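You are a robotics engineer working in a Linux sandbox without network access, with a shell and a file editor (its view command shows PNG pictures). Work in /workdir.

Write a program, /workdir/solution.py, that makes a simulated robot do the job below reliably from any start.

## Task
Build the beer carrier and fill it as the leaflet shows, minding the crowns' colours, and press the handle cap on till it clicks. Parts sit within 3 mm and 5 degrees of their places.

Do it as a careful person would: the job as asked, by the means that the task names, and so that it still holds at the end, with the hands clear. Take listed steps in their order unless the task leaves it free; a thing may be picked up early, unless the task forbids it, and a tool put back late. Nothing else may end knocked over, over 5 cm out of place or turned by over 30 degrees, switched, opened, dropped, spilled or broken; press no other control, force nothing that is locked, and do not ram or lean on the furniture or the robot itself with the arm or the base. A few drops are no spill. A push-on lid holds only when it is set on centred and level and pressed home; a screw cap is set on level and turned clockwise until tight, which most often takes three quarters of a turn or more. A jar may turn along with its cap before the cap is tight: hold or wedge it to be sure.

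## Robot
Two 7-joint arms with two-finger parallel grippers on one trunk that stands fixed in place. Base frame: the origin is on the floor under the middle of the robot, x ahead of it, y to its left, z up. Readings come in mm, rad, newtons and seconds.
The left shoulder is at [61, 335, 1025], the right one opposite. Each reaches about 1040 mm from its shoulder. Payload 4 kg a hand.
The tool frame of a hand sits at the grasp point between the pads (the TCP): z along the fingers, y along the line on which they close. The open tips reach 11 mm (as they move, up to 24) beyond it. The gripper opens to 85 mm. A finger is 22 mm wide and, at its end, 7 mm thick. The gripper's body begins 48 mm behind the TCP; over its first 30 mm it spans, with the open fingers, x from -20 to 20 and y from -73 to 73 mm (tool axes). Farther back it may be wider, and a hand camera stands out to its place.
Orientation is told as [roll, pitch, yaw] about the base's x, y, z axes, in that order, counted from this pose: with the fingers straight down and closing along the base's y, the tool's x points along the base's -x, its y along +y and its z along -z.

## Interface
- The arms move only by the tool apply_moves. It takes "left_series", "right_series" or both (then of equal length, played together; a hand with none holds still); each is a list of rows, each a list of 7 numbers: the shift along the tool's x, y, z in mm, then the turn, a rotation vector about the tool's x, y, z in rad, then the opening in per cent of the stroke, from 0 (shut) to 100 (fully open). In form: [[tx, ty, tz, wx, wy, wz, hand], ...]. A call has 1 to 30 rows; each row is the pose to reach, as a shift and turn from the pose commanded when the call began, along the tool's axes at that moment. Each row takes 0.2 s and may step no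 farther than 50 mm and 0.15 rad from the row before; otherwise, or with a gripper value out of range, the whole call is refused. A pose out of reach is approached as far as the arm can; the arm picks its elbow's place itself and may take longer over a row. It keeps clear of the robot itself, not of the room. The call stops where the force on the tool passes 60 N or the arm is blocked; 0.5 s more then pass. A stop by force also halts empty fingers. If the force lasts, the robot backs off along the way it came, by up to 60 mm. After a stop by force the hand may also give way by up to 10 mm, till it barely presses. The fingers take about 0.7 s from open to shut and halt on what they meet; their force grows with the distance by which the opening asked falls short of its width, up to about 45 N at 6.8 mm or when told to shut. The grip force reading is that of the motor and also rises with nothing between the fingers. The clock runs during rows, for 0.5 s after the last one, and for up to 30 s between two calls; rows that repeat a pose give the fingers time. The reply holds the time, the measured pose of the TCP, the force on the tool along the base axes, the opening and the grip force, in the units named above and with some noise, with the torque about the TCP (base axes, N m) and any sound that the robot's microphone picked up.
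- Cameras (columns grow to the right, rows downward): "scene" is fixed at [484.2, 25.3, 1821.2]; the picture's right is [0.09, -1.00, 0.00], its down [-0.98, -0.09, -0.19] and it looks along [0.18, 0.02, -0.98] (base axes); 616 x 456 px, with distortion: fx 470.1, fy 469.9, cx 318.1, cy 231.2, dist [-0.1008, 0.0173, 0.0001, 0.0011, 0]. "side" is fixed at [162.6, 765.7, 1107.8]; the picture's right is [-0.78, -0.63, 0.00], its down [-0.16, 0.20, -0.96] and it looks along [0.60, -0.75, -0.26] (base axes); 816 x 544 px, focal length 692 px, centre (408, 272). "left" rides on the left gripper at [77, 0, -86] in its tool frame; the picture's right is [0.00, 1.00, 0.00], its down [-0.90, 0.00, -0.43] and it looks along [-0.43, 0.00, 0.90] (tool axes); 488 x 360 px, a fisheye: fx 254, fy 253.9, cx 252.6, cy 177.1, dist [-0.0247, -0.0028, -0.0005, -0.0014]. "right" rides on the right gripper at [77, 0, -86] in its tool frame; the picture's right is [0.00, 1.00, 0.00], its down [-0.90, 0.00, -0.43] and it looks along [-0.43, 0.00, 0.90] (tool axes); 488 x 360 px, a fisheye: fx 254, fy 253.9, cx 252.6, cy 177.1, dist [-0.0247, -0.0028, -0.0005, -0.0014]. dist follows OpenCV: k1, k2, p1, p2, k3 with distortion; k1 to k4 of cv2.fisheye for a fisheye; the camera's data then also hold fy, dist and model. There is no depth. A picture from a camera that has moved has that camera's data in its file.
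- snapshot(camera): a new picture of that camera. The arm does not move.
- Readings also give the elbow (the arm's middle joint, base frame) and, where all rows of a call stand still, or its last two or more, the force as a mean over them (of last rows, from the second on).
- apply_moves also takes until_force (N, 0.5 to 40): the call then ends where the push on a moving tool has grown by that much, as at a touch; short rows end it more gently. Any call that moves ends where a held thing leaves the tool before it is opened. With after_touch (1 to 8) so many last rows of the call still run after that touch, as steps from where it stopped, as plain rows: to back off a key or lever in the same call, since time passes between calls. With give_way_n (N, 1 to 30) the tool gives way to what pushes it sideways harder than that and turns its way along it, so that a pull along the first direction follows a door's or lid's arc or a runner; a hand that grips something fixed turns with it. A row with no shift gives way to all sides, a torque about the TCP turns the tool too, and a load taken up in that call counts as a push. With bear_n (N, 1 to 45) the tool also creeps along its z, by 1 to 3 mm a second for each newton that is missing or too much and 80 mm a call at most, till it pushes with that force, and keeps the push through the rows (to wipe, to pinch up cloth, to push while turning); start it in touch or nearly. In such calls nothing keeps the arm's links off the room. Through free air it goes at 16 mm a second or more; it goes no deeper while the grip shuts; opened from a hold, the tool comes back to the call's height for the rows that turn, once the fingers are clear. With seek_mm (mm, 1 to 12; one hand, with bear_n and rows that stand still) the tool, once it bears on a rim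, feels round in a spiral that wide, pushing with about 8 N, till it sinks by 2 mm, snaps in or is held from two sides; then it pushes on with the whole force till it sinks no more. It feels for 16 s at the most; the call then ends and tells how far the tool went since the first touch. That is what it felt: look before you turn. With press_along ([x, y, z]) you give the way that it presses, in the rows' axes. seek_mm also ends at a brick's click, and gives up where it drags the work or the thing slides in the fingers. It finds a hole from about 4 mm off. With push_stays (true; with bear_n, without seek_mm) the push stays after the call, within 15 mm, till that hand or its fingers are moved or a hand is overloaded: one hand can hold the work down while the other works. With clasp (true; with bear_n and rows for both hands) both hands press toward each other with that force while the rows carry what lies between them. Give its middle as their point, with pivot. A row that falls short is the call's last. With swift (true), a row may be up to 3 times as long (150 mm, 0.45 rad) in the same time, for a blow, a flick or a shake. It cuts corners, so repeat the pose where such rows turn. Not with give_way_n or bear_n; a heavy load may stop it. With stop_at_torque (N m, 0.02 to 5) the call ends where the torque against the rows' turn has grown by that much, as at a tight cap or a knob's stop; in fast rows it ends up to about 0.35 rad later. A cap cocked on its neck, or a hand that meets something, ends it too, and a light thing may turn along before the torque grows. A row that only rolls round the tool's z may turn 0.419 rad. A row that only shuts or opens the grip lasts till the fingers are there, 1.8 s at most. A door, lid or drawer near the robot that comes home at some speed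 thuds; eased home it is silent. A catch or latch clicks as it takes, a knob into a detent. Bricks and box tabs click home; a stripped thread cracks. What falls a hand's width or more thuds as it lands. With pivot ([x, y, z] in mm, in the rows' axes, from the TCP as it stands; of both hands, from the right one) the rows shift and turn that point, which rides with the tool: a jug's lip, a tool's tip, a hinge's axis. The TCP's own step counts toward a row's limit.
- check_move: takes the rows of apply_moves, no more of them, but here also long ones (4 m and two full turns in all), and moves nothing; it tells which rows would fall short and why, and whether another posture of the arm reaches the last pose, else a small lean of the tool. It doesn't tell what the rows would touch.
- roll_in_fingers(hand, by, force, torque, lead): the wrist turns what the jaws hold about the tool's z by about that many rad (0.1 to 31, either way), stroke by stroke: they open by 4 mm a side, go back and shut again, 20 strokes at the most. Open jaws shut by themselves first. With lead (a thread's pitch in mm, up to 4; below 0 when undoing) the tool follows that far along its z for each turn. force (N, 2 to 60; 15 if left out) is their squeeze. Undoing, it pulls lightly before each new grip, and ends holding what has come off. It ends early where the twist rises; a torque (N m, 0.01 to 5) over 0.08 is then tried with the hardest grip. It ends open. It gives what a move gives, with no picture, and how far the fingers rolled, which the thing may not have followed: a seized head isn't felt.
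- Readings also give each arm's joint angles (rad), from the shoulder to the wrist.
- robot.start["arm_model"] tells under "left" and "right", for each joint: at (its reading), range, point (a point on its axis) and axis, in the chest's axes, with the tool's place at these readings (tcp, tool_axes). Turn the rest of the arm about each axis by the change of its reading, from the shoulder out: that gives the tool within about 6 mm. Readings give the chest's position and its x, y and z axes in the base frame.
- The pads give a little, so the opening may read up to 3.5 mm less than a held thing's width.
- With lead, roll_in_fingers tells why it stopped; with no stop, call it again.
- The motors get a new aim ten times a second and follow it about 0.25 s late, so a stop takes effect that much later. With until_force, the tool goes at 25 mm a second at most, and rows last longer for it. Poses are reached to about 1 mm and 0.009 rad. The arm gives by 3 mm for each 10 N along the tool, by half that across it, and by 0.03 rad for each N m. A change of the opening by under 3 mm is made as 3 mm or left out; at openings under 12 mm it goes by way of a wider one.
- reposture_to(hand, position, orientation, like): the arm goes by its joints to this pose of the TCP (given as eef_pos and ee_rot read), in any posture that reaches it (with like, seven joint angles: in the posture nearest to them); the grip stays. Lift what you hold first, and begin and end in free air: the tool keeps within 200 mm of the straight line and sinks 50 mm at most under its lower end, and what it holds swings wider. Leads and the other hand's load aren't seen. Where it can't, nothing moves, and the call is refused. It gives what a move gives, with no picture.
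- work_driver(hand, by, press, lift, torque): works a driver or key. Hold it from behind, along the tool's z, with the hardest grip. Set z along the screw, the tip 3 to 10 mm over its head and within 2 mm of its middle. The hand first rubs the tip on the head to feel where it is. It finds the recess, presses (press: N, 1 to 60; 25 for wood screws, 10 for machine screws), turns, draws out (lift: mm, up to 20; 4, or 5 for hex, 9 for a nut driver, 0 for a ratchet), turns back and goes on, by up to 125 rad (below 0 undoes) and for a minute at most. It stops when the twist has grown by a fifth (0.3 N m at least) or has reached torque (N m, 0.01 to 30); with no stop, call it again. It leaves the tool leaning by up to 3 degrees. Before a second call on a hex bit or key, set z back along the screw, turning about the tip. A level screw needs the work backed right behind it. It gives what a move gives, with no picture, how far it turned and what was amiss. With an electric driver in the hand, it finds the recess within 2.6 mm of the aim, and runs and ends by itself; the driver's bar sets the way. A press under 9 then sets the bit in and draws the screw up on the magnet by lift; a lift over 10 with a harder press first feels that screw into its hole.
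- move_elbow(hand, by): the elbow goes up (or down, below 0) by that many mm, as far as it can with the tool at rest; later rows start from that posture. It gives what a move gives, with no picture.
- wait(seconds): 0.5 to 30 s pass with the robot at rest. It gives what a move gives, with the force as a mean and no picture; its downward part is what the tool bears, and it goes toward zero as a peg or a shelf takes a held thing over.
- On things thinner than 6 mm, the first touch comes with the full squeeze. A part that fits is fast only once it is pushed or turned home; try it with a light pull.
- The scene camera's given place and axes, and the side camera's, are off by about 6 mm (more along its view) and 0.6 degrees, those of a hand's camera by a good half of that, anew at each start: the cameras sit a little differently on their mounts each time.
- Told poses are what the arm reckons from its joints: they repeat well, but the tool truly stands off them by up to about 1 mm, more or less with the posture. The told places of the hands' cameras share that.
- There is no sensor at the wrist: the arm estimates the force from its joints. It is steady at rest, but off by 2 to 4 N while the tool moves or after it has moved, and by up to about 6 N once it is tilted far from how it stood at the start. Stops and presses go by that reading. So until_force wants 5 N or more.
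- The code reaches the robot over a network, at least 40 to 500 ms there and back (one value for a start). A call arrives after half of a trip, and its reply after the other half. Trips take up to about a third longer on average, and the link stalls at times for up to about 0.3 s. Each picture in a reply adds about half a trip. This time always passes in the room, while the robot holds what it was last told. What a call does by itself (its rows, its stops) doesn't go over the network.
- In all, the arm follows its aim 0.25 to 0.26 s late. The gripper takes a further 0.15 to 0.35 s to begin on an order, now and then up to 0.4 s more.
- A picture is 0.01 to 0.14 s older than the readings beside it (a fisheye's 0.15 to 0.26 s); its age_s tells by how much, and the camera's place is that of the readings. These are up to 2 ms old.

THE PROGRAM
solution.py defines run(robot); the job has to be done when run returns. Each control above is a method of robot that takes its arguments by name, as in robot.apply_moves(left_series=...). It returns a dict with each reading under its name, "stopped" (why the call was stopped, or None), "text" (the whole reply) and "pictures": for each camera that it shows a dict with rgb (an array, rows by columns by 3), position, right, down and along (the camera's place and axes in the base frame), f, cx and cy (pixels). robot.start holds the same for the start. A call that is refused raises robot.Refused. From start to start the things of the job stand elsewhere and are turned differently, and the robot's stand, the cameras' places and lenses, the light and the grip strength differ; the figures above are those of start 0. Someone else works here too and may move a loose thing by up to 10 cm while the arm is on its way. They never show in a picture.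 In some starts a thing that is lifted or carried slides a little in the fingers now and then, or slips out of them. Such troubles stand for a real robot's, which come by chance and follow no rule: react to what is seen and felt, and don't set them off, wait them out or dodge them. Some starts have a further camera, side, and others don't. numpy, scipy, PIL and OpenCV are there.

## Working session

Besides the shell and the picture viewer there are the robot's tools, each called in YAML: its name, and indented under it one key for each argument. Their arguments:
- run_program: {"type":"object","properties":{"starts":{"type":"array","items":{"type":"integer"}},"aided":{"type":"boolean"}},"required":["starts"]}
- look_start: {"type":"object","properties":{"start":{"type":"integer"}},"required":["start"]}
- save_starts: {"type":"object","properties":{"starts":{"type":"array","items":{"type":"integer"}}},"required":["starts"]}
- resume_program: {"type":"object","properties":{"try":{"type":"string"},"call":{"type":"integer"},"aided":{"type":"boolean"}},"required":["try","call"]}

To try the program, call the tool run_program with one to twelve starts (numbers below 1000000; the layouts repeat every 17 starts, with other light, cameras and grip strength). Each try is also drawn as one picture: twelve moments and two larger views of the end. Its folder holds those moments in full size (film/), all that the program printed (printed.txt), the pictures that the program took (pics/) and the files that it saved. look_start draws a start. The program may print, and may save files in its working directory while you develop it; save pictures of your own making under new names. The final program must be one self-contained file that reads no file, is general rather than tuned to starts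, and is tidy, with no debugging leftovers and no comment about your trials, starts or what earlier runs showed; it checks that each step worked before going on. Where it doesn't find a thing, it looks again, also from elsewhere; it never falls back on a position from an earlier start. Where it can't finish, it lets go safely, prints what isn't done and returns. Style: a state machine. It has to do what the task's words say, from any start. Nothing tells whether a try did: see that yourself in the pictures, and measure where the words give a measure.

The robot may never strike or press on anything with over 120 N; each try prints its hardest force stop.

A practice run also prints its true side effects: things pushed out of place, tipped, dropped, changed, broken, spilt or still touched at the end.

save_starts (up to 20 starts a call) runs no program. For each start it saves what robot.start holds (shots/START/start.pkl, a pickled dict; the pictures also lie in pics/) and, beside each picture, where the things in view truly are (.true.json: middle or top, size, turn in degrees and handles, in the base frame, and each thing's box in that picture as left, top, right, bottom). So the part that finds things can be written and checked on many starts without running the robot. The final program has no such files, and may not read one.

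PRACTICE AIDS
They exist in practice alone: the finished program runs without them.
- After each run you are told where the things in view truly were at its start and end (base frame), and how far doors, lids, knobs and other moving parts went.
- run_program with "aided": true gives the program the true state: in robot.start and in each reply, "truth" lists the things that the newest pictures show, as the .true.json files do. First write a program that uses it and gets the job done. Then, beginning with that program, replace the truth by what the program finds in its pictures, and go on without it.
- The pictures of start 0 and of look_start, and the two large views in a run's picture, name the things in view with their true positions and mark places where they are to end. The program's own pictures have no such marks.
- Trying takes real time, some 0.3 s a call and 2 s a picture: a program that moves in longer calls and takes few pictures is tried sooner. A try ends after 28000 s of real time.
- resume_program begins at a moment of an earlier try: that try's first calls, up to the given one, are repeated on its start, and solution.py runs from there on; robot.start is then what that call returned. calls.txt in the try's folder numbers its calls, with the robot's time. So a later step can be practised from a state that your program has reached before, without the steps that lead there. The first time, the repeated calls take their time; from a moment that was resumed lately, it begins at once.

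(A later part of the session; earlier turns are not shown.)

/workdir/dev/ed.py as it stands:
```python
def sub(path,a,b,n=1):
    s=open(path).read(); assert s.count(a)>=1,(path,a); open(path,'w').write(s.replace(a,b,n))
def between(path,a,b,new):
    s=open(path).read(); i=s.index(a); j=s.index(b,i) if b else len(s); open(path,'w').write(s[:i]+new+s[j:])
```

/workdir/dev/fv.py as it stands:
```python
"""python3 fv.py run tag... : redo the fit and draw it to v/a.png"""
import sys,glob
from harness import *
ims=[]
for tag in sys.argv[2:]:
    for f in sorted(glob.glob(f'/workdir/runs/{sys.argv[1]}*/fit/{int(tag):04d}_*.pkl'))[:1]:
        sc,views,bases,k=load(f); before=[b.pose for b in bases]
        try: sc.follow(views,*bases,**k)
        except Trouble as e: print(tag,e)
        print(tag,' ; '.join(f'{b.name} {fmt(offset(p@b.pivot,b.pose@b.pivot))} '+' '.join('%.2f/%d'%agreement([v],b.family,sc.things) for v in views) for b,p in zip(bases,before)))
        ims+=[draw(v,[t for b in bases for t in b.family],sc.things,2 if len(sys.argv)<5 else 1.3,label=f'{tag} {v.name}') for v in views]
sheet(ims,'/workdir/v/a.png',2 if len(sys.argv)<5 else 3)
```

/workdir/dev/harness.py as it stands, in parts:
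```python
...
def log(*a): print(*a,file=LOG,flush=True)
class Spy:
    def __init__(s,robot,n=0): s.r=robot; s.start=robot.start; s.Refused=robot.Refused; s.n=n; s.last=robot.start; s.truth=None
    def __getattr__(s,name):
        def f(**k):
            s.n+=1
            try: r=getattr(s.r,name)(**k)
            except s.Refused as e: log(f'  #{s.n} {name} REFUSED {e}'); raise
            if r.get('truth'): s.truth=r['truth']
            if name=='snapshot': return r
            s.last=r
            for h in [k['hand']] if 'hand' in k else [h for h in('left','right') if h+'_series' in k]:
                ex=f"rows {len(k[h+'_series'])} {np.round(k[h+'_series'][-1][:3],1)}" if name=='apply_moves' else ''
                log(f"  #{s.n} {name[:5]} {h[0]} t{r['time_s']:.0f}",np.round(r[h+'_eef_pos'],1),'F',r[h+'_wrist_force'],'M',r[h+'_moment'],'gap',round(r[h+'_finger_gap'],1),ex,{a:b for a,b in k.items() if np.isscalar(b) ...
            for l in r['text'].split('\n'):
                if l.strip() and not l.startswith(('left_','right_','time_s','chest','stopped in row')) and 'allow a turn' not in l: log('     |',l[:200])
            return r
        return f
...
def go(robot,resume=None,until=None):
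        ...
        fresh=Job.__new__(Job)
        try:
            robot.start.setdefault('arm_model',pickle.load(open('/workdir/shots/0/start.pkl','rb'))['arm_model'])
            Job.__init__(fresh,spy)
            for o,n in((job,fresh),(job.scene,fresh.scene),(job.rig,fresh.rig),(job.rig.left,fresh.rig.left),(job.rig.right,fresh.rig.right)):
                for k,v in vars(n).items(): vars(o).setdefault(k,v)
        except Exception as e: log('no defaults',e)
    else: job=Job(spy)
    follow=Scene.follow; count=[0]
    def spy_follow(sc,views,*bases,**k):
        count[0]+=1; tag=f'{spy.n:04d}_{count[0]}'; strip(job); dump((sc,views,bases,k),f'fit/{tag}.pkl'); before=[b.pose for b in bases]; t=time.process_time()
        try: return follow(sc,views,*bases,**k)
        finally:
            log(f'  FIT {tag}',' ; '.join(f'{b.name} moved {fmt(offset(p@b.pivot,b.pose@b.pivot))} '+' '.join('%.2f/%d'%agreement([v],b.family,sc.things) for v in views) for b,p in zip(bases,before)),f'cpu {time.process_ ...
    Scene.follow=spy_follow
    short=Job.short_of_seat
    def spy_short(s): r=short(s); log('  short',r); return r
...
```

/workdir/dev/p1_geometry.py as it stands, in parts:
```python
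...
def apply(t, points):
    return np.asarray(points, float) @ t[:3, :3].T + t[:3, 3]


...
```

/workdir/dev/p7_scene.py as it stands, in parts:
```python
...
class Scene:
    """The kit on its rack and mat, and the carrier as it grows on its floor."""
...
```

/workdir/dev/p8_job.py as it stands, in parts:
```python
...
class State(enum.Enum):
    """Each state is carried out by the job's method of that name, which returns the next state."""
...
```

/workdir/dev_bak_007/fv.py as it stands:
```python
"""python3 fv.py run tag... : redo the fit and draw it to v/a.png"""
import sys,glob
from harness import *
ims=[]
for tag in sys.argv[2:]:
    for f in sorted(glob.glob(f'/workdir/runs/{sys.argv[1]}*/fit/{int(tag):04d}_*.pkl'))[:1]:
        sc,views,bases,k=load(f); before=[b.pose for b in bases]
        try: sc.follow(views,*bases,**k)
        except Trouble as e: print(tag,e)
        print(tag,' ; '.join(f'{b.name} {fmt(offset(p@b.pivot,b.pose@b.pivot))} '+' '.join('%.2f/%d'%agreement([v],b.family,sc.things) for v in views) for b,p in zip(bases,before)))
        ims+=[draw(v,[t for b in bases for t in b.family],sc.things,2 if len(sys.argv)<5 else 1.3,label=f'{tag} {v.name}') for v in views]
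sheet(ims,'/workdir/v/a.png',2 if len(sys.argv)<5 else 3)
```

```bash
cd /workdir/dev; python3 - <<'E'
from ed import *
sub('harness.py',"""            if r.get('truth'): s.truth=r['truth']
""","""            if r.get('truth'): s.truth=r['truth']; s.compare(r['truth'])
""")
sub('harness.py',"""    def __getattr__(s,name):""","""    job=None
    def compare(s,truth):
        j=s.job
        if j is None or len(j.rig.things)<5 or not j.calibrated and j.state is State.SURVEY: return
        out=[]
        for t in (truth['things'] if isinstance(truth,dict) else truth):
            kind=next((k for k in ('floor','end panel','side rail','cross divider','long divider','peg','bottle','cap','handle') if k in t['name']),None)
            mine=[p for p in j.scene.things if p.name==kind]
            if not mine or 'centre' not in t: continue
            miss=min((np.array(t['centre'])-apply(p.pose,p.solid.box.mean(0)) for p in mine),key=np.linalg.norm)
            if np.linalg.norm(miss)>(3.5 if j.calibrated else 12): out.append(f"{t['name']} at {t['centre']} off {np.round(miss)} yaw {t.get('yaw')} tilt {t.get('tilt')}")
        if out and out!=s.told: log(f'  TRUTH #{s.n}',' ; '.join(out)[:400])
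        s.told=out
    told=None
    def __getattr__(s,name):""")
sub('harness.py',"    follow=Scene.follow; count=[0]","    spy.job=job\n    follow=Scene.follow; count=[0]")
E
cat > lg.sh <<'E'
#!/bin/bash
# lg.sh run : troubles and last state of each start
for d in /workdir/runs/$1*; do echo "--- $(basename $d): $(grep -c '^  placed' $d/log.txt) placed; $(grep '^==' $d/log.txt | tail -1)"; grep -E "PRINT|TRUTH|Traceback|Error|REFUSED|^     \|" $d/log.txt | cut -c1-${2:-200} | awk '!s[$0]++' | head -${3:-14}; done
E
chmod +x lg.sh; cat ../solution.py
```

```text
import sys; sys.path.insert(0,'/workdir/dev')
import harness
def run(robot): harness.go(robot)
```

run_program:
  starts: [0,5,9,2]
  aided: true

```text
start 0: the program ran to its end; ended at 1120 s after 518 calls; force stops 0; side effects: wj pale0 is still touched; picture: runs/008_start0/film.png
truly, at the start (base frame, mm): carrier floor middle [673.0, 41.0, 752.0], turned -99.0 degrees; end panel middle [700.0, 459.0, 872.0], turned 3.0 degrees; end panel middle [702.0, 417.0, 872.0], turned 3.0 degrees; side rail middle [703.0, 375.0, 779.0], turned 3.0 degrees; side rail middle [705.0, 336.0, 779.0], turned 3.0 degrees; long divider middle [707.0, 297.0, 779.0], turned 3.0 degrees; cross divider middle [709.0, 258.0, 779.0], turned 3.0 degrees; cross divider middle [710.0, 219.0, 779.0], turned 3.0 degrees; locking peg middle [633.0, -166.0, 772.0], turned -94.0 degrees; locking peg middle [630.0, -218.0, 772.0], turned -94.0 degrees; locking peg middle [627.0, -270.0, 772.0], turned -94.0 degrees; locking peg middle [623.0, -322.0, 772.0], turned -94.0 degrees; stout beer bottle middle [720.0, -187.0, 834.0], turned -144.0 degrees; pale beer bottle middle [714.0, -277.0, 834.0],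 turned -119.0 degrees; amber beer bottle middle [708.0, -366.0, 834.0], turned -94.0 degrees; pale beer bottle middle [808.0, -193.0, 834.0], turned -69.0 degrees
truly, at the end (base frame, mm): carrier floor middle [599.0, 29.0, 752.0], turned -89.0 degrees; end panel middle [597.0, 131.0, 863.0], turned 1.0 degrees; end panel middle [601.0, -73.0, 863.0], turned 1.0 degrees; side rail middle [532.0, 28.0, 810.0], turned -89.0 degrees; side rail middle [666.0, 30.0, 810.0], turned -89.0 degrees; long divider middle [599.0, 30.0, 810.0], turned -89.0 degrees; cross divider middle [599.0, 62.0, 810.0], turned 1.0 degrees; cross divider middle [600.0, -4.0, 810.0], turned 1.0 degrees; locking peg middle [565.0, -84.0, 768.0], turned -89.0 degrees; locking peg middle [634.0, 143.0, 768.0], turned 90.0 degrees; locking peg middle [637.0, -83.0, 768.0], turned -89.0 degrees; locking peg middle [562.0, 142.0, 768.0], turned -90.0 degrees; stout beer bottle middle [720.0, -187.0, 834.0], turned -144.0 degrees; pale beer bottle middle [631.0, 95.0, 849.0], turned -51.0 degrees; amber beer bottle middle [708.0, -366.0, 834.0], turned -94.0 degrees; pale beer bottle middle [808.0, -193.0, 834.0], turned -69.0 degrees
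lower: the peg does not go down into its seat
lower: the peg does not go down into its seat
lower: the cross divider does not go down into its seat
lower: the bottle does not go down into its seat
lower: the bottle does not go down into its seat
lower: the bottle does not go down into its seat
lower: the bottle does not go down into its seat
lower: the bottle does not go down into its seat
lower: the bottle does not go down into its seat
done 11 of 19

start 5: the program ran to its end; ended at 205 s after 93 calls; force stops 0; side effects: wj floor is still touched; picture: runs/008_start5/film.png
truly, at the start (base frame, mm): carrier floor middle [654.0, 27.0, 752.0], turned -88.0 degrees; end panel middle [676.0, 455.0, 872.0], turned 8.0 degrees; end panel middle [682.0, 414.0, 872.0], turned 8.0 degrees; side rail middle [689.0, 372.0, 779.0], turned 8.0 degrees; side rail middle [694.0, 334.0, 779.0], turned 8.0 degrees; long divider middle [700.0, 295.0, 779.0], turned 8.0 degrees; cross divider middle [706.0, 256.0, 779.0], turned 8.0 degrees; cross divider middle [712.0, 218.0, 779.0], turned 8.0 degrees; locking peg middle [632.0, -170.0, 772.0], turned -90.0 degrees; locking peg middle [632.0, -222.0, 772.0], turned -90.0 degrees; locking peg middle [632.0, -274.0, 772.0], turned -90.0 degrees; locking peg middle [632.0, -326.0, 772.0], turned -90.0 degrees; stout beer bottle middle [720.0, -185.0, 834.0], turned -140.0 degrees; pale beer bottle middle [720.0, -275.0, 834.0], turned -115.0 degrees; amber beer bottle middle [720.0, -365.0, 834.0], turned -90.0 degrees; pale beer bottle middle [808.0, -185.0, 834.0], turned -65.0 degrees
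truly, at the end (base frame, mm): carrier floor middle [598.0, 25.0, 752.0], turned -90.0 degrees; end panel middle [676.0, 455.0, 872.0], turned 8.0 degrees; end panel middle [597.0, -80.0, 864.0], turned 0.0 degrees; side rail middle [689.0, 372.0, 779.0], turned 8.0 degrees; side rail middle [694.0, 334.0, 779.0], turned 8.0 degrees; long divider middle [700.0, 295.0, 779.0], turned 8.0 degrees; cross divider middle [706.0, 256.0, 779.0], turned 8.0 degrees; cross divider middle [712.0, 218.0, 779.0], turned 8.0 degrees; locking peg middle [632.0, -170.0, 772.0], turned -90.0 degrees; locking peg middle [632.0, -222.0, 772.0], turned -90.0 degrees; locking peg middle [632.0, -274.0, 772.0], turned -90.0 degrees; locking peg middle [632.0, -326.0, 772.0], turned -90.0 degrees; stout beer bottle middle [720.0, -185.0, 834.0], turned -140.0 degrees; pale beer bottle middle [720.0, -275.0, 834.0], turned -115.0 degrees; amber beer bottle middle [720.0, -365.0, 834.0], turned -90.0 degrees; pale beer bottle middle [808.0, -185.0, 834.0], turned -65.0 degrees
check: the right end panel is not in its place
check: the right end panel is not in its place
check: the right end panel is not in its place
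check: the right end panel is not in its place
check: the right end panel is not in its place
check: the right end panel is not in its place
done 0 of 19

start 9: the program ran to its end; ended at 385 s after 163 calls; force stops 0; side effects: none; picture: runs/008_start9/film.png
truly, at the start (base frame, mm): carrier floor middle [640.0, 16.0, 752.0], turned -95.0 degrees; end panel middle [713.0, 440.0, 872.0], turned 2.0 degrees; end panel middle [715.0, 398.0, 872.0], turned 2.0 degrees; side rail middle [716.0, 356.0, 779.0], turned 2.0 degrees; side rail middle [717.0, 317.0, 779.0], turned 2.0 degrees; long divider middle [718.0, 278.0, 779.0], turned 2.0 degrees; cross divider middle [719.0, 239.0, 779.0], turned 2.0 degrees; cross divider middle [720.0, 200.0, 779.0], turned 2.0 degrees; locking peg middle [638.0, -175.0, 772.0], turned -89.0 degrees; locking peg middle [639.0, -227.0, 772.0], turned -89.0 degrees; locking peg middle [640.0, -279.0, 772.0], turned -89.0 degrees; locking peg middle [640.0, -331.0, 772.0], turned -89.0 degrees; stout beer bottle middle [726.0, -189.0, 834.0], turned -139.0 degrees; pale beer bottle middle [728.0, -279.0, 834.0], turned -114.0 degrees; amber beer bottle middle [729.0, -369.0, 834.0], turned -89.0 degrees; pale beer bottle middle [814.0, -187.0, 834.0], turned -64.0 degrees
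truly, at the end (base frame, mm): carrier floor middle [606.0, 18.0, 752.0], turned -90.0 degrees; end panel middle [713.0, 440.0, 872.0], turned 2.0 degrees; end panel middle [715.0, 398.0, 872.0], turned 2.0 degrees; side rail middle [716.0, 356.0, 779.0], turned 2.0 degrees; side rail middle [717.0, 317.0, 779.0], turned 2.0 degrees; long divider middle [718.0, 278.0, 779.0], turned 2.0 degrees; cross divider middle [719.0, 239.0, 779.0], turned 2.0 degrees; cross divider middle [720.0, 200.0, 779.0], turned 2.0 degrees; locking peg middle [638.0, -175.0, 772.0], turned -89.0 degrees; locking peg middle [639.0, -227.0, 772.0], turned -89.0 degrees; locking peg middle [640.0, -279.0, 772.0], turned -89.0 degrees; locking peg middle [640.0, -331.0, 772.0], turned -89.0 degrees; stout beer bottle middle [726.0, -189.0, 834.0], turned -139.0 degrees; pale beer bottle middle [728.0, -279.0, 834.0], turned -114.0 degrees; amber beer bottle middle [729.0, -369.0, 834.0], turned -89.0 degrees; pale beer bottle middle [814.0, -187.0, 834.0], turned -64.0 degrees
calibrate: the floor is not where it was
calibrate: the floor is not where it was
calibrate: the floor is not where it was
calibrate: the floor is not where it was
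calibrate: the floor is not where it was
calibrate: the floor is not where it was
done 0 of 19

start 2: the program ran to its end; ended at 1257 s after 619 calls; force stops 0; side effects: wj end1 is still touched; wj handle is still touched; wj handle cap is still touched; picture: runs/008_start2/film.png
truly, at the start (base frame, mm): carrier floor middle [687.0, 32.0, 752.0], turned -81.0 degrees; end panel middle [699.0, 462.0, 872.0], turned -1.0 degrees; end panel middle [698.0, 420.0, 872.0], turned -1.0 degrees; side rail middle [697.0, 378.0, 779.0], turned -1.0 degrees; side rail middle [696.0, 339.0, 779.0], turned -1.0 degrees; long divider middle [695.0, 300.0, 779.0], turned -1.0 degrees; cross divider middle [694.0, 261.0, 779.0], turned -1.0 degrees; cross divider middle [693.0, 222.0, 779.0], turned -1.0 degrees; locking peg middle [631.0, -168.0, 772.0], turned -93.0 degrees; locking peg middle [628.0, -220.0, 772.0], turned -93.0 degrees; locking peg middle [625.0, -272.0, 772.0], turned -93.0 degrees; locking peg middle [622.0, -324.0, 772.0], turned -93.0 degrees; stout beer bottle middle [718.0, -188.0, 834.0], turned -143.0 degrees; pale beer bottle middle [713.0, -278.0, 834.0], turned -118.0 degrees; amber beer bottle middle [707.0, -368.0, 834.0], turned -93.0 degrees; pale beer bottle middle [806.0, -193.0, 834.0], turned -68.0 degrees
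truly, at the end (base frame, mm): carrier floor middle [606.0, 29.0, 752.0], turned -89.0 degrees; end panel middle [605.0, 130.0, 864.0], turned 1.0 degrees; end panel middle [608.0, -69.0, 864.0], turned 1.0 degrees; side rail middle [673.0, 31.0, 811.0], turned -89.0 degrees; side rail middle [539.0, 28.0, 811.0], turned -89.0 degrees; long divider middle [606.0, 30.0, 811.0], turned -89.0 degrees; cross divider middle [605.0, 63.0, 810.0], turned 1.0 degrees; cross divider middle [607.0, -3.0, 811.0], turned 1.0 degrees; locking peg middle [573.0, -85.0, 769.0], turned -89.0 degrees; locking peg middle [640.0, 143.0, 769.0], turned 91.0 degrees; locking peg middle [645.0, -84.0, 769.0], turned -89.0 degrees; locking peg middle [569.0, 141.0, 769.0], turned -89.0 degrees; stout beer bottle middle [639.0, 29.0, 849.0], turned -99.0 degrees; pale beer bottle middle [637.0, 94.0, 849.0], turned -52.0 degrees; amber beer bottle middle [641.0, -36.0, 849.0], turned -48.0 degrees; pale beer bottle middle [574.0, -38.0, 849.0], turned -105.0 degrees
press_cap: the cap does not click
done 18 of 19
```

```bash
cd /workdir; dev/lg.sh 008 220 8; sed -n '/== thread/,$p' runs/008_start2/log.txt | cut -c1-230 | sed 's/the force on the tool changed.*//' | head -80
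```

```text
--- 008_start0: 13 placed; == lower @516 t1111 yellow bottle of the far row
  TRUTH #13 carrier floor at [597.0, 32.0, 752.0] off [-78.  -8.  -0.] yaw -90.0 tilt 0
  TRUTH #47 amber beer bottle at [708.0, -366.0, 834.0] off [-3.  2. -0.] yaw -94.0 tilt 0
  TRUTH #56 end panel at [701.0, 417.0, 918.0] off [ 0.  0. 46.] yaw 3.0 tilt 0
  TRUTH #58 end panel at [701.0, 417.0, 967.0] off [ 0.  0. 50.] yaw 3.0 tilt 0
  TRUTH #59 end panel at [598.0, -112.0, 928.0] off [-103. -529.  -39.] yaw 0.0 tilt 0
  TRUTH #60 end panel at [598.0, -111.0, 878.0] off [  1.   1. -50.] yaw 0.0 tilt 0
  TRUTH #73 end panel at [598.0, -111.0, 865.0] off [  1.   1. -12.] yaw 0.0 tilt 0
  TRUTH #76 end panel at [598.0, -67.0, 864.0] off [ 1. 45.  0.] yaw 0.0 tilt 1
--- 008_start2: 19 placed; == press_cap @597 t1227 handle cap
  TRUTH #15 carrier floor at [603.0, 29.0, 752.0] off [-81.  -6.  -0.] yaw -90.0 tilt 0
  TRUTH #58 end panel at [698.0, 419.0, 918.0] off [ 1.  0. 46.] yaw -1.0 tilt 0
  TRUTH #60 end panel at [698.0, 419.0, 968.0] off [ 1. -0. 51.] yaw -1.0 tilt 0
  TRUTH #61 end panel at [605.0, -115.0, 927.0] off [ -93. -534.  -40.] yaw 0.0 tilt 0
  TRUTH #62 end panel at [605.0, -114.0, 878.0] off [  0.   1. -49.] yaw 0.0 tilt 0
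  TRUTH #75 end panel at [604.0, -114.0, 864.0] off [ -1.   1. -13.] yaw 0.0 tilt 0
  TRUTH #78 end panel at [605.0, -70.0, 864.0] off [ 1. 44.  0.] yaw 0.0 tilt 1
  TRUTH #91 end panel at [699.0, 461.0, 917.0] off [ 0. -0. 45.] yaw -1.0 tilt 0
--- 008_start5: 6 placed; == check @91 t200 right end panel
  TRUTH #7 pale beer bottle at [720.0, -275.0, 834.0] off [-10.   6.   0.] yaw -115.0 tilt 0
  TRUTH #13 carrier floor at [597.0, 20.0, 752.0] off [-54.  -6.  -0.] yaw -90.0 tilt 0 ; pale beer bottle at [720.0, -275.0, 834.0] off [-10.   6.   0.] yaw -115.0 tilt 0
  TRUTH #14 pale beer bottle at [720.0, -275.0, 834.0] off [-10.   6.   0.] yaw -115.0 tilt 0
  TRUTH #57 end panel at [683.0, 414.0, 917.0] off [ 0.  0. 44.] yaw 9.0 tilt 0
  TRUTH #59 end panel at [683.0, 414.0, 967.0] off [-0. -0. 50.] yaw 9.0 tilt 0
  TRUTH #60 end panel at [597.0, -123.0, 928.0] off [ -87. -537.  -39.] yaw 0.0 tilt 0
  TRUTH #61 end panel at [596.0, -122.0, 876.0] off [ -1.   1. -52.] yaw 0.0 tilt 0
  TRUTH #74 end panel at [598.0, -121.0, 865.0] off [  2.   0. -12.] yaw 0.0 tilt 1
--- 008_start9: 0 placed; == calibrate @155 t361 
  TRUTH #9 stout beer bottle at [726.0, -189.0, 834.0] off [-26.  -7.   0.] yaw -139.0 tilt 0 ; pale beer bottle at [814.0, -187.0, 834.0] off [-14.  -0.   0.] yaw -64.0 tilt 0
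  TRUTH #15 carrier floor at [605.0, 11.0, 752.0] off [-36.  -7.  -0.] yaw -90.0 tilt 0 ; stout beer bottle at [726.0, -189.0, 834.0] off [-26.  -7.   0.] yaw -139.0 tilt 0 ; pale beer bottle at [814.0, -187.0, 834.0] of
  TRUTH #16 stout beer bottle at [726.0, -189.0, 834.0] off [-26.  -7.   0.] yaw -139.0 tilt 0 ; pale beer bottle at [814.0, -187.0, 834.0] off [-14.  -0.   0.] yaw -64.0 tilt 0
PRINT calibrate: the floor is not where it was
  TRUTH #58 carrier floor at [605.0, 11.0, 752.0] off [-7. 20.  0.] yaw -90.0 tilt 0 ; stout beer bottle at [726.0, -189.0, 834.0] off [-26.  -7.   0.] yaw -139.0 tilt 0 ; pale beer bottle at [814.0, -187.0, 834.0] off [
  TRUTH #64 stout beer bottle at [726.0, -189.0, 834.0] off [-26.  -7.   0.] yaw -139.0 tilt 0 ; pale beer bottle at [814.0, -187.0, 834.0] off [-14.  -0.   0.] yaw -64.0 tilt 0
  TRUTH #143 carrier floor at [605.0, 15.0, 752.0] off [-8. 20.  0.] yaw -90.0 tilt 0 ; stout beer bottle at [726.0, -189.0, 834.0] off [-26.  -7.   0.] yaw -139.0 tilt 0 ; pale beer bottle at [814.0, -187.0, 834.0] off 
  TRUTH #149 stout beer bottle at [726.0, -189.0, 834.0] off [-26.  -7.   0.] yaw -139.0 tilt 0 ; pale beer bottle at [814.0, -187.0, 834.0] off [-14.  -0.   0.] yaw -64.0 tilt 0
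== thread @575 t1180 handle
  #576 apply l t1186 [602.2 271.1 971.3] F [4.2, 2.0, -1.5] M [-0.23, 0.62, 0.0] gap 29.7 rows 30 [118.2  -0.5   0. ] {'until_force': 9} 
  #577 apply l t1191 [603.2 188.4 970.6] F [2.5, -1.0, -0.7] M [0.16, 0.36, 0.05] gap 29.7 rows 21 [82.8 -0.3  0. ] {'until_force': 9} 
  short [-0.14 41.65 -0.63]
  #578 repos r t1194 [514.2 -89.6 992.1] F [1.5, 0.4, 2.6] M [-0.24, 0.51, -0.12] gap 85.1   
  FIT 0581_79 floor moved [-1.0 0.9 -0.4 | -0.1 0.0 -0.0] 0.89/312 0.93/866 ; handle moved [-1.0 0.2 0.6 | -0.1 0.3 0.2] 0.97/62 0.90/134 cpu 1.8
  #582 apply l t1198 [603.3 188.5 971.1] F [2.5, 0.7, -0.7] M [-0.1, 0.27, 0.07] gap 29.7 rows 1 [-0.   0.7 -0. ]  
  #583 apply l t1201 [603.1 146.7 971.2] F [1.5, 1.4, -3.0] M [-0.19, 0.21, 0.01] gap 29.7 rows 11 [42.  -0.  -0.2] {'until_force': 9} 
  short [-0.32 -0.12  0.09]
== choose @583 t1201 
  plan handle cap right part 18 grip 0 cost 1.6
== fetch @583 t1201 handle cap
  #584 apply r t1203 [514.4 -89.1 991.9] F [1.4, 0.5, 2.6] M [-0.24, 0.51, -0.14] gap 46.5 rows 2 [0. 0. 0.]  
  #585 repos r t1206 [ 566.3 -235.1  938. ] F [-0.1, 0.9, 2.2] M [-0.12, 0.24, -0.14] gap 46.5   
  #586 repos r t1209 [ 617.8 -379.5  825.6] F [0.8, -0.9, 0.9] M [0.22, 0.26, -0.02] gap 46.5   
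  FIT 0588_80 mat moved [0.5 0.1 0.3 | 0.0 -0.0 -0.0] 0.95/133 cpu 0.1
  #589 apply r t1213 [ 618.8 -379.8  775.6] F [-0.6, -0.8, 2.8] M [0.16, -0.03, -0.06] gap 46.5 rows 9 [ 1.  -0.7 49.8] {'until_force': 12} 
  #590 apply r t1215 [ 618.4 -379.8  775.9] F [-0.8, -0.1, 2.0] M [0.06, 0.08, -0.15] gap 29.7 rows 2 [0. 0. 0.]  
  #591 apply r t1217 [ 618.7 -379.2  821.1] F [0.5, 0.5, 0.1] M [0.1, 0.23, -0.05] gap 29.7 rows 6 [ -0.1   0.  -45. ] {'until_force': 30} 
== carry @591 t1217 handle cap
  #592 repos r t1222 [ 610.5 -196.8  956.5] F [0.2, -0.4, 0.2] M [-0.13, 0.0, -0.13] gap 29.7   
  #593 repos r t1224 [ 607.2 -135.7  961.7] F [-0.6, -1.4, 1.1] M [-0.45, 0.01, -0.29] gap 29.7   
== align @593 t1224 handle cap
  FIT 0596_81 floor moved [0.8 -1.0 -0.1 | 0.1 -0.1 -0.1] 0.89/406 0.94/325 ; cap moved [-0.0 0.2 -1.5 | -0.1 0.2 0.0] 0.00/0 1.00/20 cpu 1.5
  #597 apply r t1227 [ 607.2 -136.   961.4] F [-0.7, -1.2, 1.1] M [-0.44, 0.02, -0.3] gap 29.7 rows 1 [ 0.5 -0.2  0.2] {'until_force': 10} 
== press_cap @597 t1227 handle cap
  #598 apply r t1232 [ 607.1 -110.   961.6] F [0.4, -1.5, -0.2] M [-0.37, 0.1, -0.22] gap 29.7 rows 18 [ 0.1  0.  26. ] {'until_force': 8} 
  #599 apply l t1233 [603.1 147.2 971.2] F [1.0, 3.3, -2.7] M [-0.14, 0.26, -0.15] gap 29.1 rows 3 [ 0.4  0.  -0. ]  
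  #599 apply r t1233 [ 607.8 -108.7  961.6] F [0.8, -3.9, -0.8] M [-0.17, 0.16, -0.24] gap 29.7 rows 3 [0.  0.  2.5]  
  #600 apply l t1234 [603.4 147.9 971.2] F [0.7, 6.5, -2.1] M [-0.16, 0.24, -0.19] gap 29.1 rows 3 [ 1.1  0.  -0. ]  
  #600 apply r t1234 [ 608.1 -108.   961.1] F [-1.2, -6.7, 0.3] M [-0.19, 0.12, -0.4] gap 29.7 rows 3 [0.  0.  2.5]  
  #601 apply l t1235 [603.6 148.2 971.2] F [0.4, 8.5, -1.7] M [-0.16, 0.21, -0.21] gap 29.1 rows 3 [ 1.8  0.  -0. ]  
  #601 apply r t1235 [ 608.2 -107.6  960.9] F [-1.0, -8.3, 0.8] M [-0.35, 0.18, -0.34] gap 29.7 rows 3 [0.  0.  2.5]  
  #602 apply l t1236 [604.  148.5 971. ] F [-0.6, 11.6, -0.9] M [-0.25, 0.1, -0.21] gap 29.1 rows 3 [ 2.1  0.  -0. ]  
  #602 apply r t1236 [ 608.3 -107.1  961.1] F [-1.1, -11.0, 0.3] M [-0.38, 0.18, -0.35] gap 29.7 rows 3 [0.  0.  2.5]  
  #603 apply l t1238 [604.1 148.5 970.8] F [-1.9, 14.2, -0.8] M [-0.19, 0.01, -0.2] gap 29.7 rows 3 [ 2.4  0.  -0. ]  
  #603 apply r t1238 [ 608.7 -106.1  961.1] F [-0.4, -13.8, -0.1] M [-0.22, 0.22, -0.11] gap 29.7 rows 3 [0.  0.  2.5]  
     | heard: snap
  #604 apply l t1239 [604.  149.  970.7] F [-1.7, 17.9, -2.3] M [-0.19, -0.03, -0.15] gap 29.7 rows 3 [ 2.4  0.  -0. ]  
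  #604 apply r t1239 [ 608.8 -105.7  961.1] F [0.1, -17.5, -0.4] M [-0.18, 0.23, -0.04] gap 29.7 rows 3 [0.  0.  2.5]  
  #605 apply l t1240 [604.7 147.9 970.8] F [-1.6, 21.0, -1.0] M [-0.2, 0.08, -0.17] gap 29.7 rows 3 [ 2.9  0.  -0. ]  
  #605 apply r t1240 [ 609.1 -105.7  961. ] F [0.6, -18.8, 1.6] M [-0.22, 0.22, 0.03] gap 29.7 rows 3 [0.  0.  2.5]  
  #606 apply l t1241 [604.8 147.6 970.8] F [-1.9, 23.2, -0.1] M [-0.27, 0.06, -0.17] gap 29.7 rows 3 [ 1.8  0.  -0. ]  
  #606 apply r t1241 [ 609.4 -104.1  960.8] F [0.1, -21.2, 1.7] M [-0.32, 0.21, 0.02] gap 29.1 rows 3 [0.  0.  2.5]  
  #607 apply l t1242 [605.  147.5 970.9] F [-2.9, 25.7, 0.7] M [-0.27, 0.04, -0.19] gap 29.7 rows 3 [ 1.5  0.  -0. ]  
  #607 apply r t1242 [ 609.6 -102.6  960.8] F [-0.9, -23.9, 2.3] M [-0.55, 0.23, 0.06] gap 29.1 rows 3 [0.  0.  2.5]  
  #608 apply l t1244 [605.2 147.9 971. ] F [-2.7, 27.4, 0.5] M [-0.25, 0.05, -0.19] gap 29.7 rows 3 [ 1.4  0.  -0. ]  
  #608 apply r t1244 [ 609.7 -101.4  960.9] F [-0.7, -25.3, 2.9] M [-0.5, 0.23, 0.06] gap 29.1 rows 3 [0.  0.  2.5]  
  #609 apply l t1245 [605.3 148.1 970.7] F [-3.2, 30.2, 1.1] M [-0.23, 0.05, -0.18] gap 29.7 rows 3 [ 1.8  0.  -0. ]  
  #609 apply r t1245 [ 609.9 -100.9  960.9] F [-3.0, -28.8, 3.9] M [-0.61, 0.23, 0.11] gap 29.1 rows 3 [0.  0.  2.5]  
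  #610 apply l t1246 [605.4 148.2 970.6] F [-3.6, 32.9, 0.9] M [-0.15, 0.14, -0.2] gap 29.7 rows 3 [ 2.  0. -0.]  
  #610 apply r t1246 [ 609.9 -100.   961. ] F [-2.6, -31.2, 4.8] M [-0.6, 0.23, 0.23] gap 29.1 rows 3 [0.  0.  2.5]  
  TRUTH #611 end panel at [608.0, -72.0, 864.0] off [1. 3. 2.] yaw 1.0 tilt 1
  #611 apply l t1247 [605.5 146.6 970.9] F [-4.4, 32.9, 0.9] M [-0.09, 0.16, -0.22] gap 29.7 rows 3 [ 2.1  0.  -0. ]  
  #611 apply r t1247 [610.5 -98.5 961. ] F [-2.7, -32.3, 4.6] M [-0.57, 0.19, 0.3] gap 29.1 rows 3 [0.  0.  2.5]  
  TRUTH #612 end panel at [608.0, -71.0, 864.0] off [1. 4. 2.] yaw 1.0 tilt 2
  #612 apply l t1248 [605.5 146.7 970.8] F [-2.9, 33.5, 0.7] M [-0.12, 0.15, -0.22] gap 29.7 rows 3 [ 0.5  0.  -0. ]  
  #612 apply r t1248 [610.4 -96.4 960.5] F [-2.1, -33.3, 4.0] M [-0.46, 0.21, 0.42] gap 29.1 rows 3 [0.  0.  2.5]  
  TRUTH #613 end panel at [608.0, -70.0, 864.0] off [1. 5. 2.] yaw 1.0 tilt 2
  #613 apply l t1250 [605.6 146.6 970.9] F [-4.7, 34.4, 1.1] M [-0.13, 0.16, -0.25] gap 29.7 rows 3 [ 0.6  0.  -0. ]  
  #613 apply r t1250 [610.8 -95.1 960.6] F [-2.2, -35.0, 3.7] M [-0.43, 0.25, 0.4] gap 29.1 rows 3 [0.  0.  2.5]  
  #614 apply l t1251 [605.7 146.3 970.9] F [-4.3, 35.1, 1.0] M [-0.13, 0.17, -0.25] gap 29.7 rows 3 [ 0.5  0.  -0. ]  
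  #614 apply r t1251 [610.8 -94.5 960.6] F [-1.5, -36.6, 3.8] M [-0.43, 0.26, 0.41] gap 29.1 rows 3 [0.  0.  2.5]  
  TRUTH #615 end panel at [609.0, -69.0, 864.0] off [2. 6. 2.] yaw 1.0 tilt 3 ; long divider at [606.0, 30.0, 810.0] off [1. 3. 1.] yaw -89.0 tilt 0
  #615 apply l t1252 [605.7 146.3 970.9] F [-4.3, 35.3, 1.2] M [-0.13, 0.17, -0.24] gap 29.7 rows 3 [ 0.2  0.  -0. ]  
  #615 apply r t1252 [611.3 -93.2 960.6] F [-0.5, -39.5, 4.8] M [-0.63, 0.26, 0.66] gap 29.1 rows 3 [0.  0.  2.5]  
  TRUTH #616 end panel at [609.0, -69.0, 864.0] off [2. 6. 2.] yaw 1.0 tilt 3 ; side rail at [674.0, 31.0, 810.0] off [2. 3. 1.] yaw -89.0 tilt 0 ; side rail at [540.0, 28.0, 811.0] off [2. 2. 2.] yaw -89.0 tilt 0 ; long divider a
  #616 apply l t1253 [605.8 146.5 970.8] F [-4.1, 35.3, 1.1] M [-0.11, 0.18, -0.23] gap 29.7 rows 3 [ 0.2  0.  -0. ]  
  #616 apply r t1253 [611.6 -92.  960.5] F [-0.8, -41.9, 5.3] M [-0.68, 0.26, 0.64] gap 29.1 rows 3 [0.  0.  2.5]  
  TRUTH #617 end panel at [609.0, -68.0, 864.0] off [2. 7. 2.] yaw 1.0 tilt 3 ; side rail at [674.0, 31.0, 810.0] off [2. 3. 1.] yaw -89.0 tilt 0 ; side rail at [540.0, 29.0, 811.0] off [2. 3. 2.] yaw -89.0 tilt 0 ; long divider a
  #617 apply l t1254 [605.8 146.4 970.8] F [-3.8, 35.7, 1.2] M [-0.16, 0.2, -0.21] gap 29.7 rows 3 [ 0.4  0.  -0. ]  
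  #617 apply r t1254 [611.9 -91.1 960.5] F [-1.5, -43.7, 3.7] M [-0.56, 0.25, 0.64] gap 29.1 rows 3 [0.  0.  2.5]  
  TRUTH #618 end panel at [610.0, -67.0, 864.0] off [3. 8. 2.] yaw 1.0 tilt 4 ; side rail at [674.0, 31.0, 810.0] off [2. 3. 1.] yaw -89.0 tilt 0 ; side rail at [540.0, 29.0, 811.0] off [2. 3. 2.] yaw -89.0 tilt 0 ; long divider a
  #618 apply l t1256 [605.9 146.6 970.8] F [-3.9, 35.6, 0.9] M [-0.17, 0.2, -0.19] gap 29.7 rows 3 [ 0.3  0.  -0. ]  
  #618 apply r t1256 [612.1 -90.3 960.4] F [-2.8, -45.7, 4.1] M [-0.57, 0.23, 0.5] gap 29.1 rows 3 [0.  0.  2.5]  
  TRUTH #619 end panel at [608.0, -69.0, 864.0] off [1. 6. 2.] yaw 1.0 tilt 3 ; side rail at [673.0, 31.0, 811.0] off [1. 3. 2.] yaw -89.0 tilt 0 ; long divider at [606.0, 30.0, 811.0] off [1. 3. 2.] yaw -89.0 tilt 0 ; cross divid
  #619 apply l t1257 [604.  143.8 970.7] F [4.0, -0.4, -4.0] M [0.01, 0.18, 0.24] gap 29.1 rows 3 [-25.7  -0.    0.1]  
  #619 apply r t1257 [609.8 -93.  960.7] F [5.1, -1.5, -1.2] M [-0.42, 0.1, -0.38] gap 29.1 rows 3 [ -0.2  -0.1 -30.4]  
PRINT press_cap: the cap does not click
```

View /workdir/runs/008_start2/film.png

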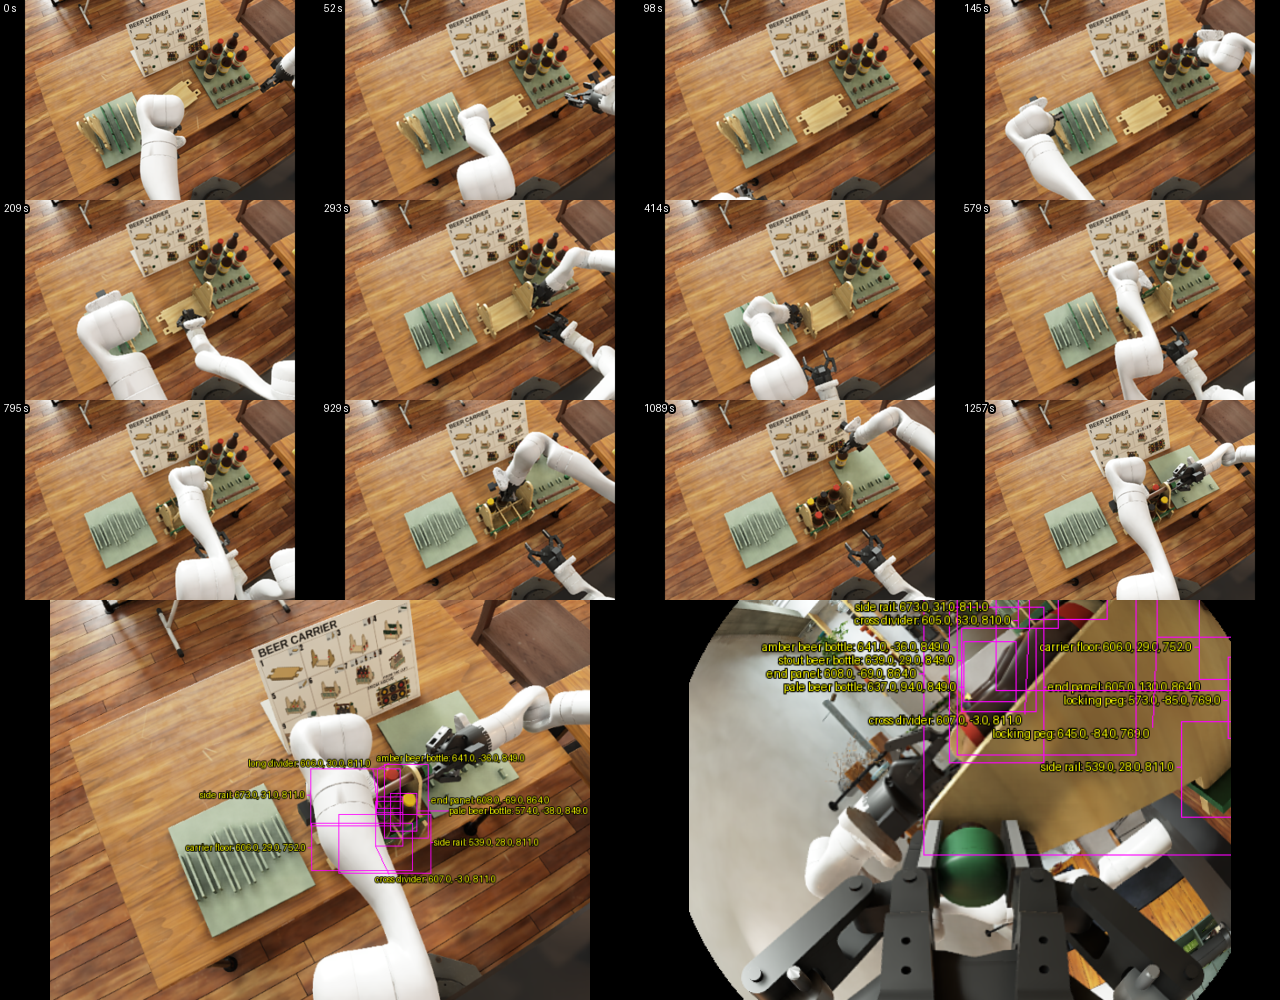

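```bash
cd /workdir; sed -i "s/            if r.get('truth'): s.truth=r\['truth'\]; s.compare(r\['truth'\])/            if r.get('truth') and name=='snapshot': s.compare(r['truth'])/" dev/harness.py
f() { grep -v "TRUTH" | sed 's/the force on the tool changed.*//; s/ M \[[^]]*\]//; s/until_force/uf/' | cut -c1-200; }
echo START5; sed -n '/== align/,/PRINT/p' runs/008_start5/log.txt | f | head -24
echo START0; grep -B7 -A1 "PRINT" runs/008_start0/log.txt | f | grep -E "FIT|short|PRINT|STOP|== lower" | head -40
```

```text
START5
== align @61 t163 right end panel
  #62 apply r t165 [ 369.6 -429.9 1100.2] F [-1.2, -0.2, -1.2] gap 0.0 rows 2 [0. 0. 0.]  
  #63 repos r t170 [ 308.2 -204.3  955.5] F [1.5, -0.7, -0.7] gap 0.0   
  #64 repos r t174 [528.7  20.9 850.8] F [0.6, 1.0, -1.9] gap 0.0   
  #65 repos r t176 [586.2  21.7 810.6] F [0.5, 0.4, -3.1] gap 0.0   
  FIT 0067_13 floor moved [-0.4 -0.4 0.3 | -0.0 0.0 -0.0] 0.95/147 cpu 0.1
  #68 apply r t179 [586.1  21.8 791.2] F [1.1, 2.3, -2.3] gap 0.0 rows 1 [-15.6   0.   10.9] {'uf': 15} 
  #69 apply r t182 [586.7  21.3 786.7] F [-0.7, 0.9, -0.3] gap 0.0 rows 9 [-10.6   0.    7.5] {'uf': 12} STOP stopped in row 9 (right hand): 
  FIT 0072_14 floor moved [-0.0 0.1 -0.0 | -0.0 0.0 -0.0] 0.93/156 0.95/166 ; end panel moved [-2.1 0.1 0.3 | 0.0 0.3 -0.3] 0.99/115 0.97/72 cpu 0.4
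  #73 apply l t185 [ 598.1 -121.7  987.1] F [1.0, 0.5, 0.6] gap 8.7 rows 1 [ 1.9  0.1 -0.7] {'uf': 10} 
  #74 apply l t186 [ 598.2 -122.   973.8] F [1.7, 0.8, 0.5] gap 8.7 rows 3 [-4.4  0.  12.2] {'uf': 10} 
== slide_on @74 t186 right end panel
  #75 apply l t188 [ 597.7 -122.6  973. ] F [-1.6, 0.9, 5.6] gap 8.7 rows 5 [-1.5  0.   4.2] {'uf': 8} 
  short [ -0.04 -41.26  -0.56]
  #76 apply l t189 [ 597.6 -121.4  973.2] F [0.8, -0.5, 2.2] gap 8.7 rows 1 [ 1.  -1.  -2.8]  
  #77 apply l t194 [597.4 -76.6 973. ] F [1.2, -1.9, -0.2] gap 8.7 rows 23 [ -0.3 -45.   -0. ] {'uf': 10} 
  short [-0.59  3.86 -0.62]
  #78 apply l t195 [597.5 -80.2 972.8] F [-0.3, 1.1, -0.9] gap 8.7 rows 2 [0. 4. 0.]  
== release @78 t195 right end panel
  #79 apply l t196 [597.5 -80.2 972.8] F [0.2, 1.3, 0.0] gap 22.3 rows 2 [0. 0. 0.]  
  #80 apply l t198 [ 582.7  -80.8 1016.3] F [1.4, 0.0, 0.2] gap 22.3 rows 6 [  0.   0. -45.]  
== check @80 t198 right end panel
  FIT 0083_15 floor moved [0.8 3.2 0.2 | 0.0 0.0 -0.4] 0.96/345 0.95/198 cpu 0.3
PRINT check: the right end panel is not in its place
START0
== lower @202 t423 far left peg
  #203 apply l t425 [634.1 158.5 815.1] F [-0.9, 0.5, 0.8] gap 22.1 rows 10 [11.  -0.1 21.3] {'uf': 10} STOP stopped in row 6 (left hand): 
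  short [-0.19  0.34 19.18]
PRINT lower: the peg does not go down into its seat
== lower @210 t432 far left peg
  #211 apply l t434 [634.8 159.6 814.6] F [-1.8, -0.8, 0.8] gap 22.1 rows 10 [11.9 -0.1 20.9] {'uf': 10} STOP stopped in row 6 (left hand): 
  short [ 0.45 -0.1  18.77]
PRINT lower: the peg does not go down into its seat
  FIT 0380_49 floor moved [0.1 0.5 0.0 | 0.0 0.0 0.1] 0.95/606 0.89/572 ; cross divider moved [1.9 0.3 1.0 | 0.5 -3.6 0.1] 0.93/76 0.90/105 cpu 1.3
== lower @381 t781 left cross divider
  short [ 0.91 -0.5   3.57]
PRINT lower: the cross divider does not go down into its seat
== lower @451 t941 yellow bottle of the far row
  short [0.02 0.52 2.84]
PRINT lower: the bottle does not go down into its seat
== lower @464 t974 yellow bottle of the far row
  short [0.45 0.03 3.66]
PRINT lower: the bottle does not go down into its seat
== lower @477 t1009 yellow bottle of the far row
  short [ 0.92 -0.58  2.75]
PRINT lower: the bottle does not go down into its seat
== lower @490 t1043 yellow bottle of the far row
  short [ 0.59 -0.35  2.85]
PRINT lower: the bottle does not go down into its seat
== lower @503 t1077 yellow bottle of the far row
  short [0.29 0.73 2.48]
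PRINT lower: the bottle does not go down into its seat
== lower @516 t1111 yellow bottle of the far row
  short [ 0.28 -0.05  2.52]
PRINT lower: the bottle does not go down into its seat
```

```bash
cd /workdir; grep -E "FIT|==|PRINT" runs/008_start9/log.txt | cut -c1-120 | head -24; cd dev; python3 fv.py 008_start9 $(grep -B1 -m1 PRINT ../runs/008_start9/log.txt | head -1 | awk '{print $2}' | cut -d_ -f1) 9 16
```

```text
== survey @0 t0 
== set_floor @8 t27 
  FIT 0012_1 floor moved [1.1 -0.8 -0.0 | -0.0 -0.0 -0.1] 0.95/173 cpu 0.1
  FIT 0019_2 floor moved [0.2 0.8 -0.1 | 0.0 -0.0 0.1] 0.96/169 cpu 0.1
== calibrate @19 t55 
  FIT 0024_3 floor moved [1.1 -2.7 -0.1 | -0.0 0.0 0.2] 0.96/249 cpu 0.1
  FIT 0028_4 floor moved [1.8 -4.4 0.0 | 0.0 0.1 0.1] 0.69/253 cpu 0.1
  FIT 0031_5 floor moved [-2.1 4.2 -0.1 | 0.0 -0.0 -0.2] 0.65/222 cpu 0.1
  FIT 0034_6 floor moved [-0.1 1.9 -0.1 | -0.0 0.0 -0.1] 1.00/152 cpu 0.1
  FIT 0038_7 floor moved [-2.3 -3.2 0.2 | 0.0 0.0 0.1] 0.93/249 cpu 0.1
  FIT 0043_8 floor moved [0.0 0.0 0.0 | 0.0 0.0 0.0] 0.17/254 cpu 0.3
PRINT calibrate: the floor is not where it was
== search @43 t113 
== calibrate @46 t120 
  FIT 0050_9 floor moved [1.2 -2.3 -0.1 | -0.0 0.0 -0.0] 0.96/249 cpu 0.1
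  FIT 0054_10 floor moved [0.0 0.0 0.0 | 0.0 0.0 0.0] 0.21/252 cpu 0.3
PRINT calibrate: the floor is not where it was
== search @54 t140 
== set_floor @57 t145 
  FIT 0063_11 floor moved [-7.6 15.2 0.2 | -0.0 -0.0 -0.4] 0.93/140 cpu 0.2
  FIT 0070_12 floor moved [-0.4 -0.1 0.2 | -0.0 -0.0 0.1] 0.95/131 cpu 0.1
== calibrate @70 t171 
  FIT 0074_13 floor moved [1.9 4.7 -0.1 | -0.0 0.0 0.1] 0.97/246 cpu 0.1
  FIT 0078_14 floor moved [0.0 0.0 0.0 | 0.0 0.0 0.0] 0.23/252 cpu 0.3
0043 the floor is not where it was
0043 floor [0.0 0.0 0.0 | 0.0 0.0 0.0] 0.17/254
```

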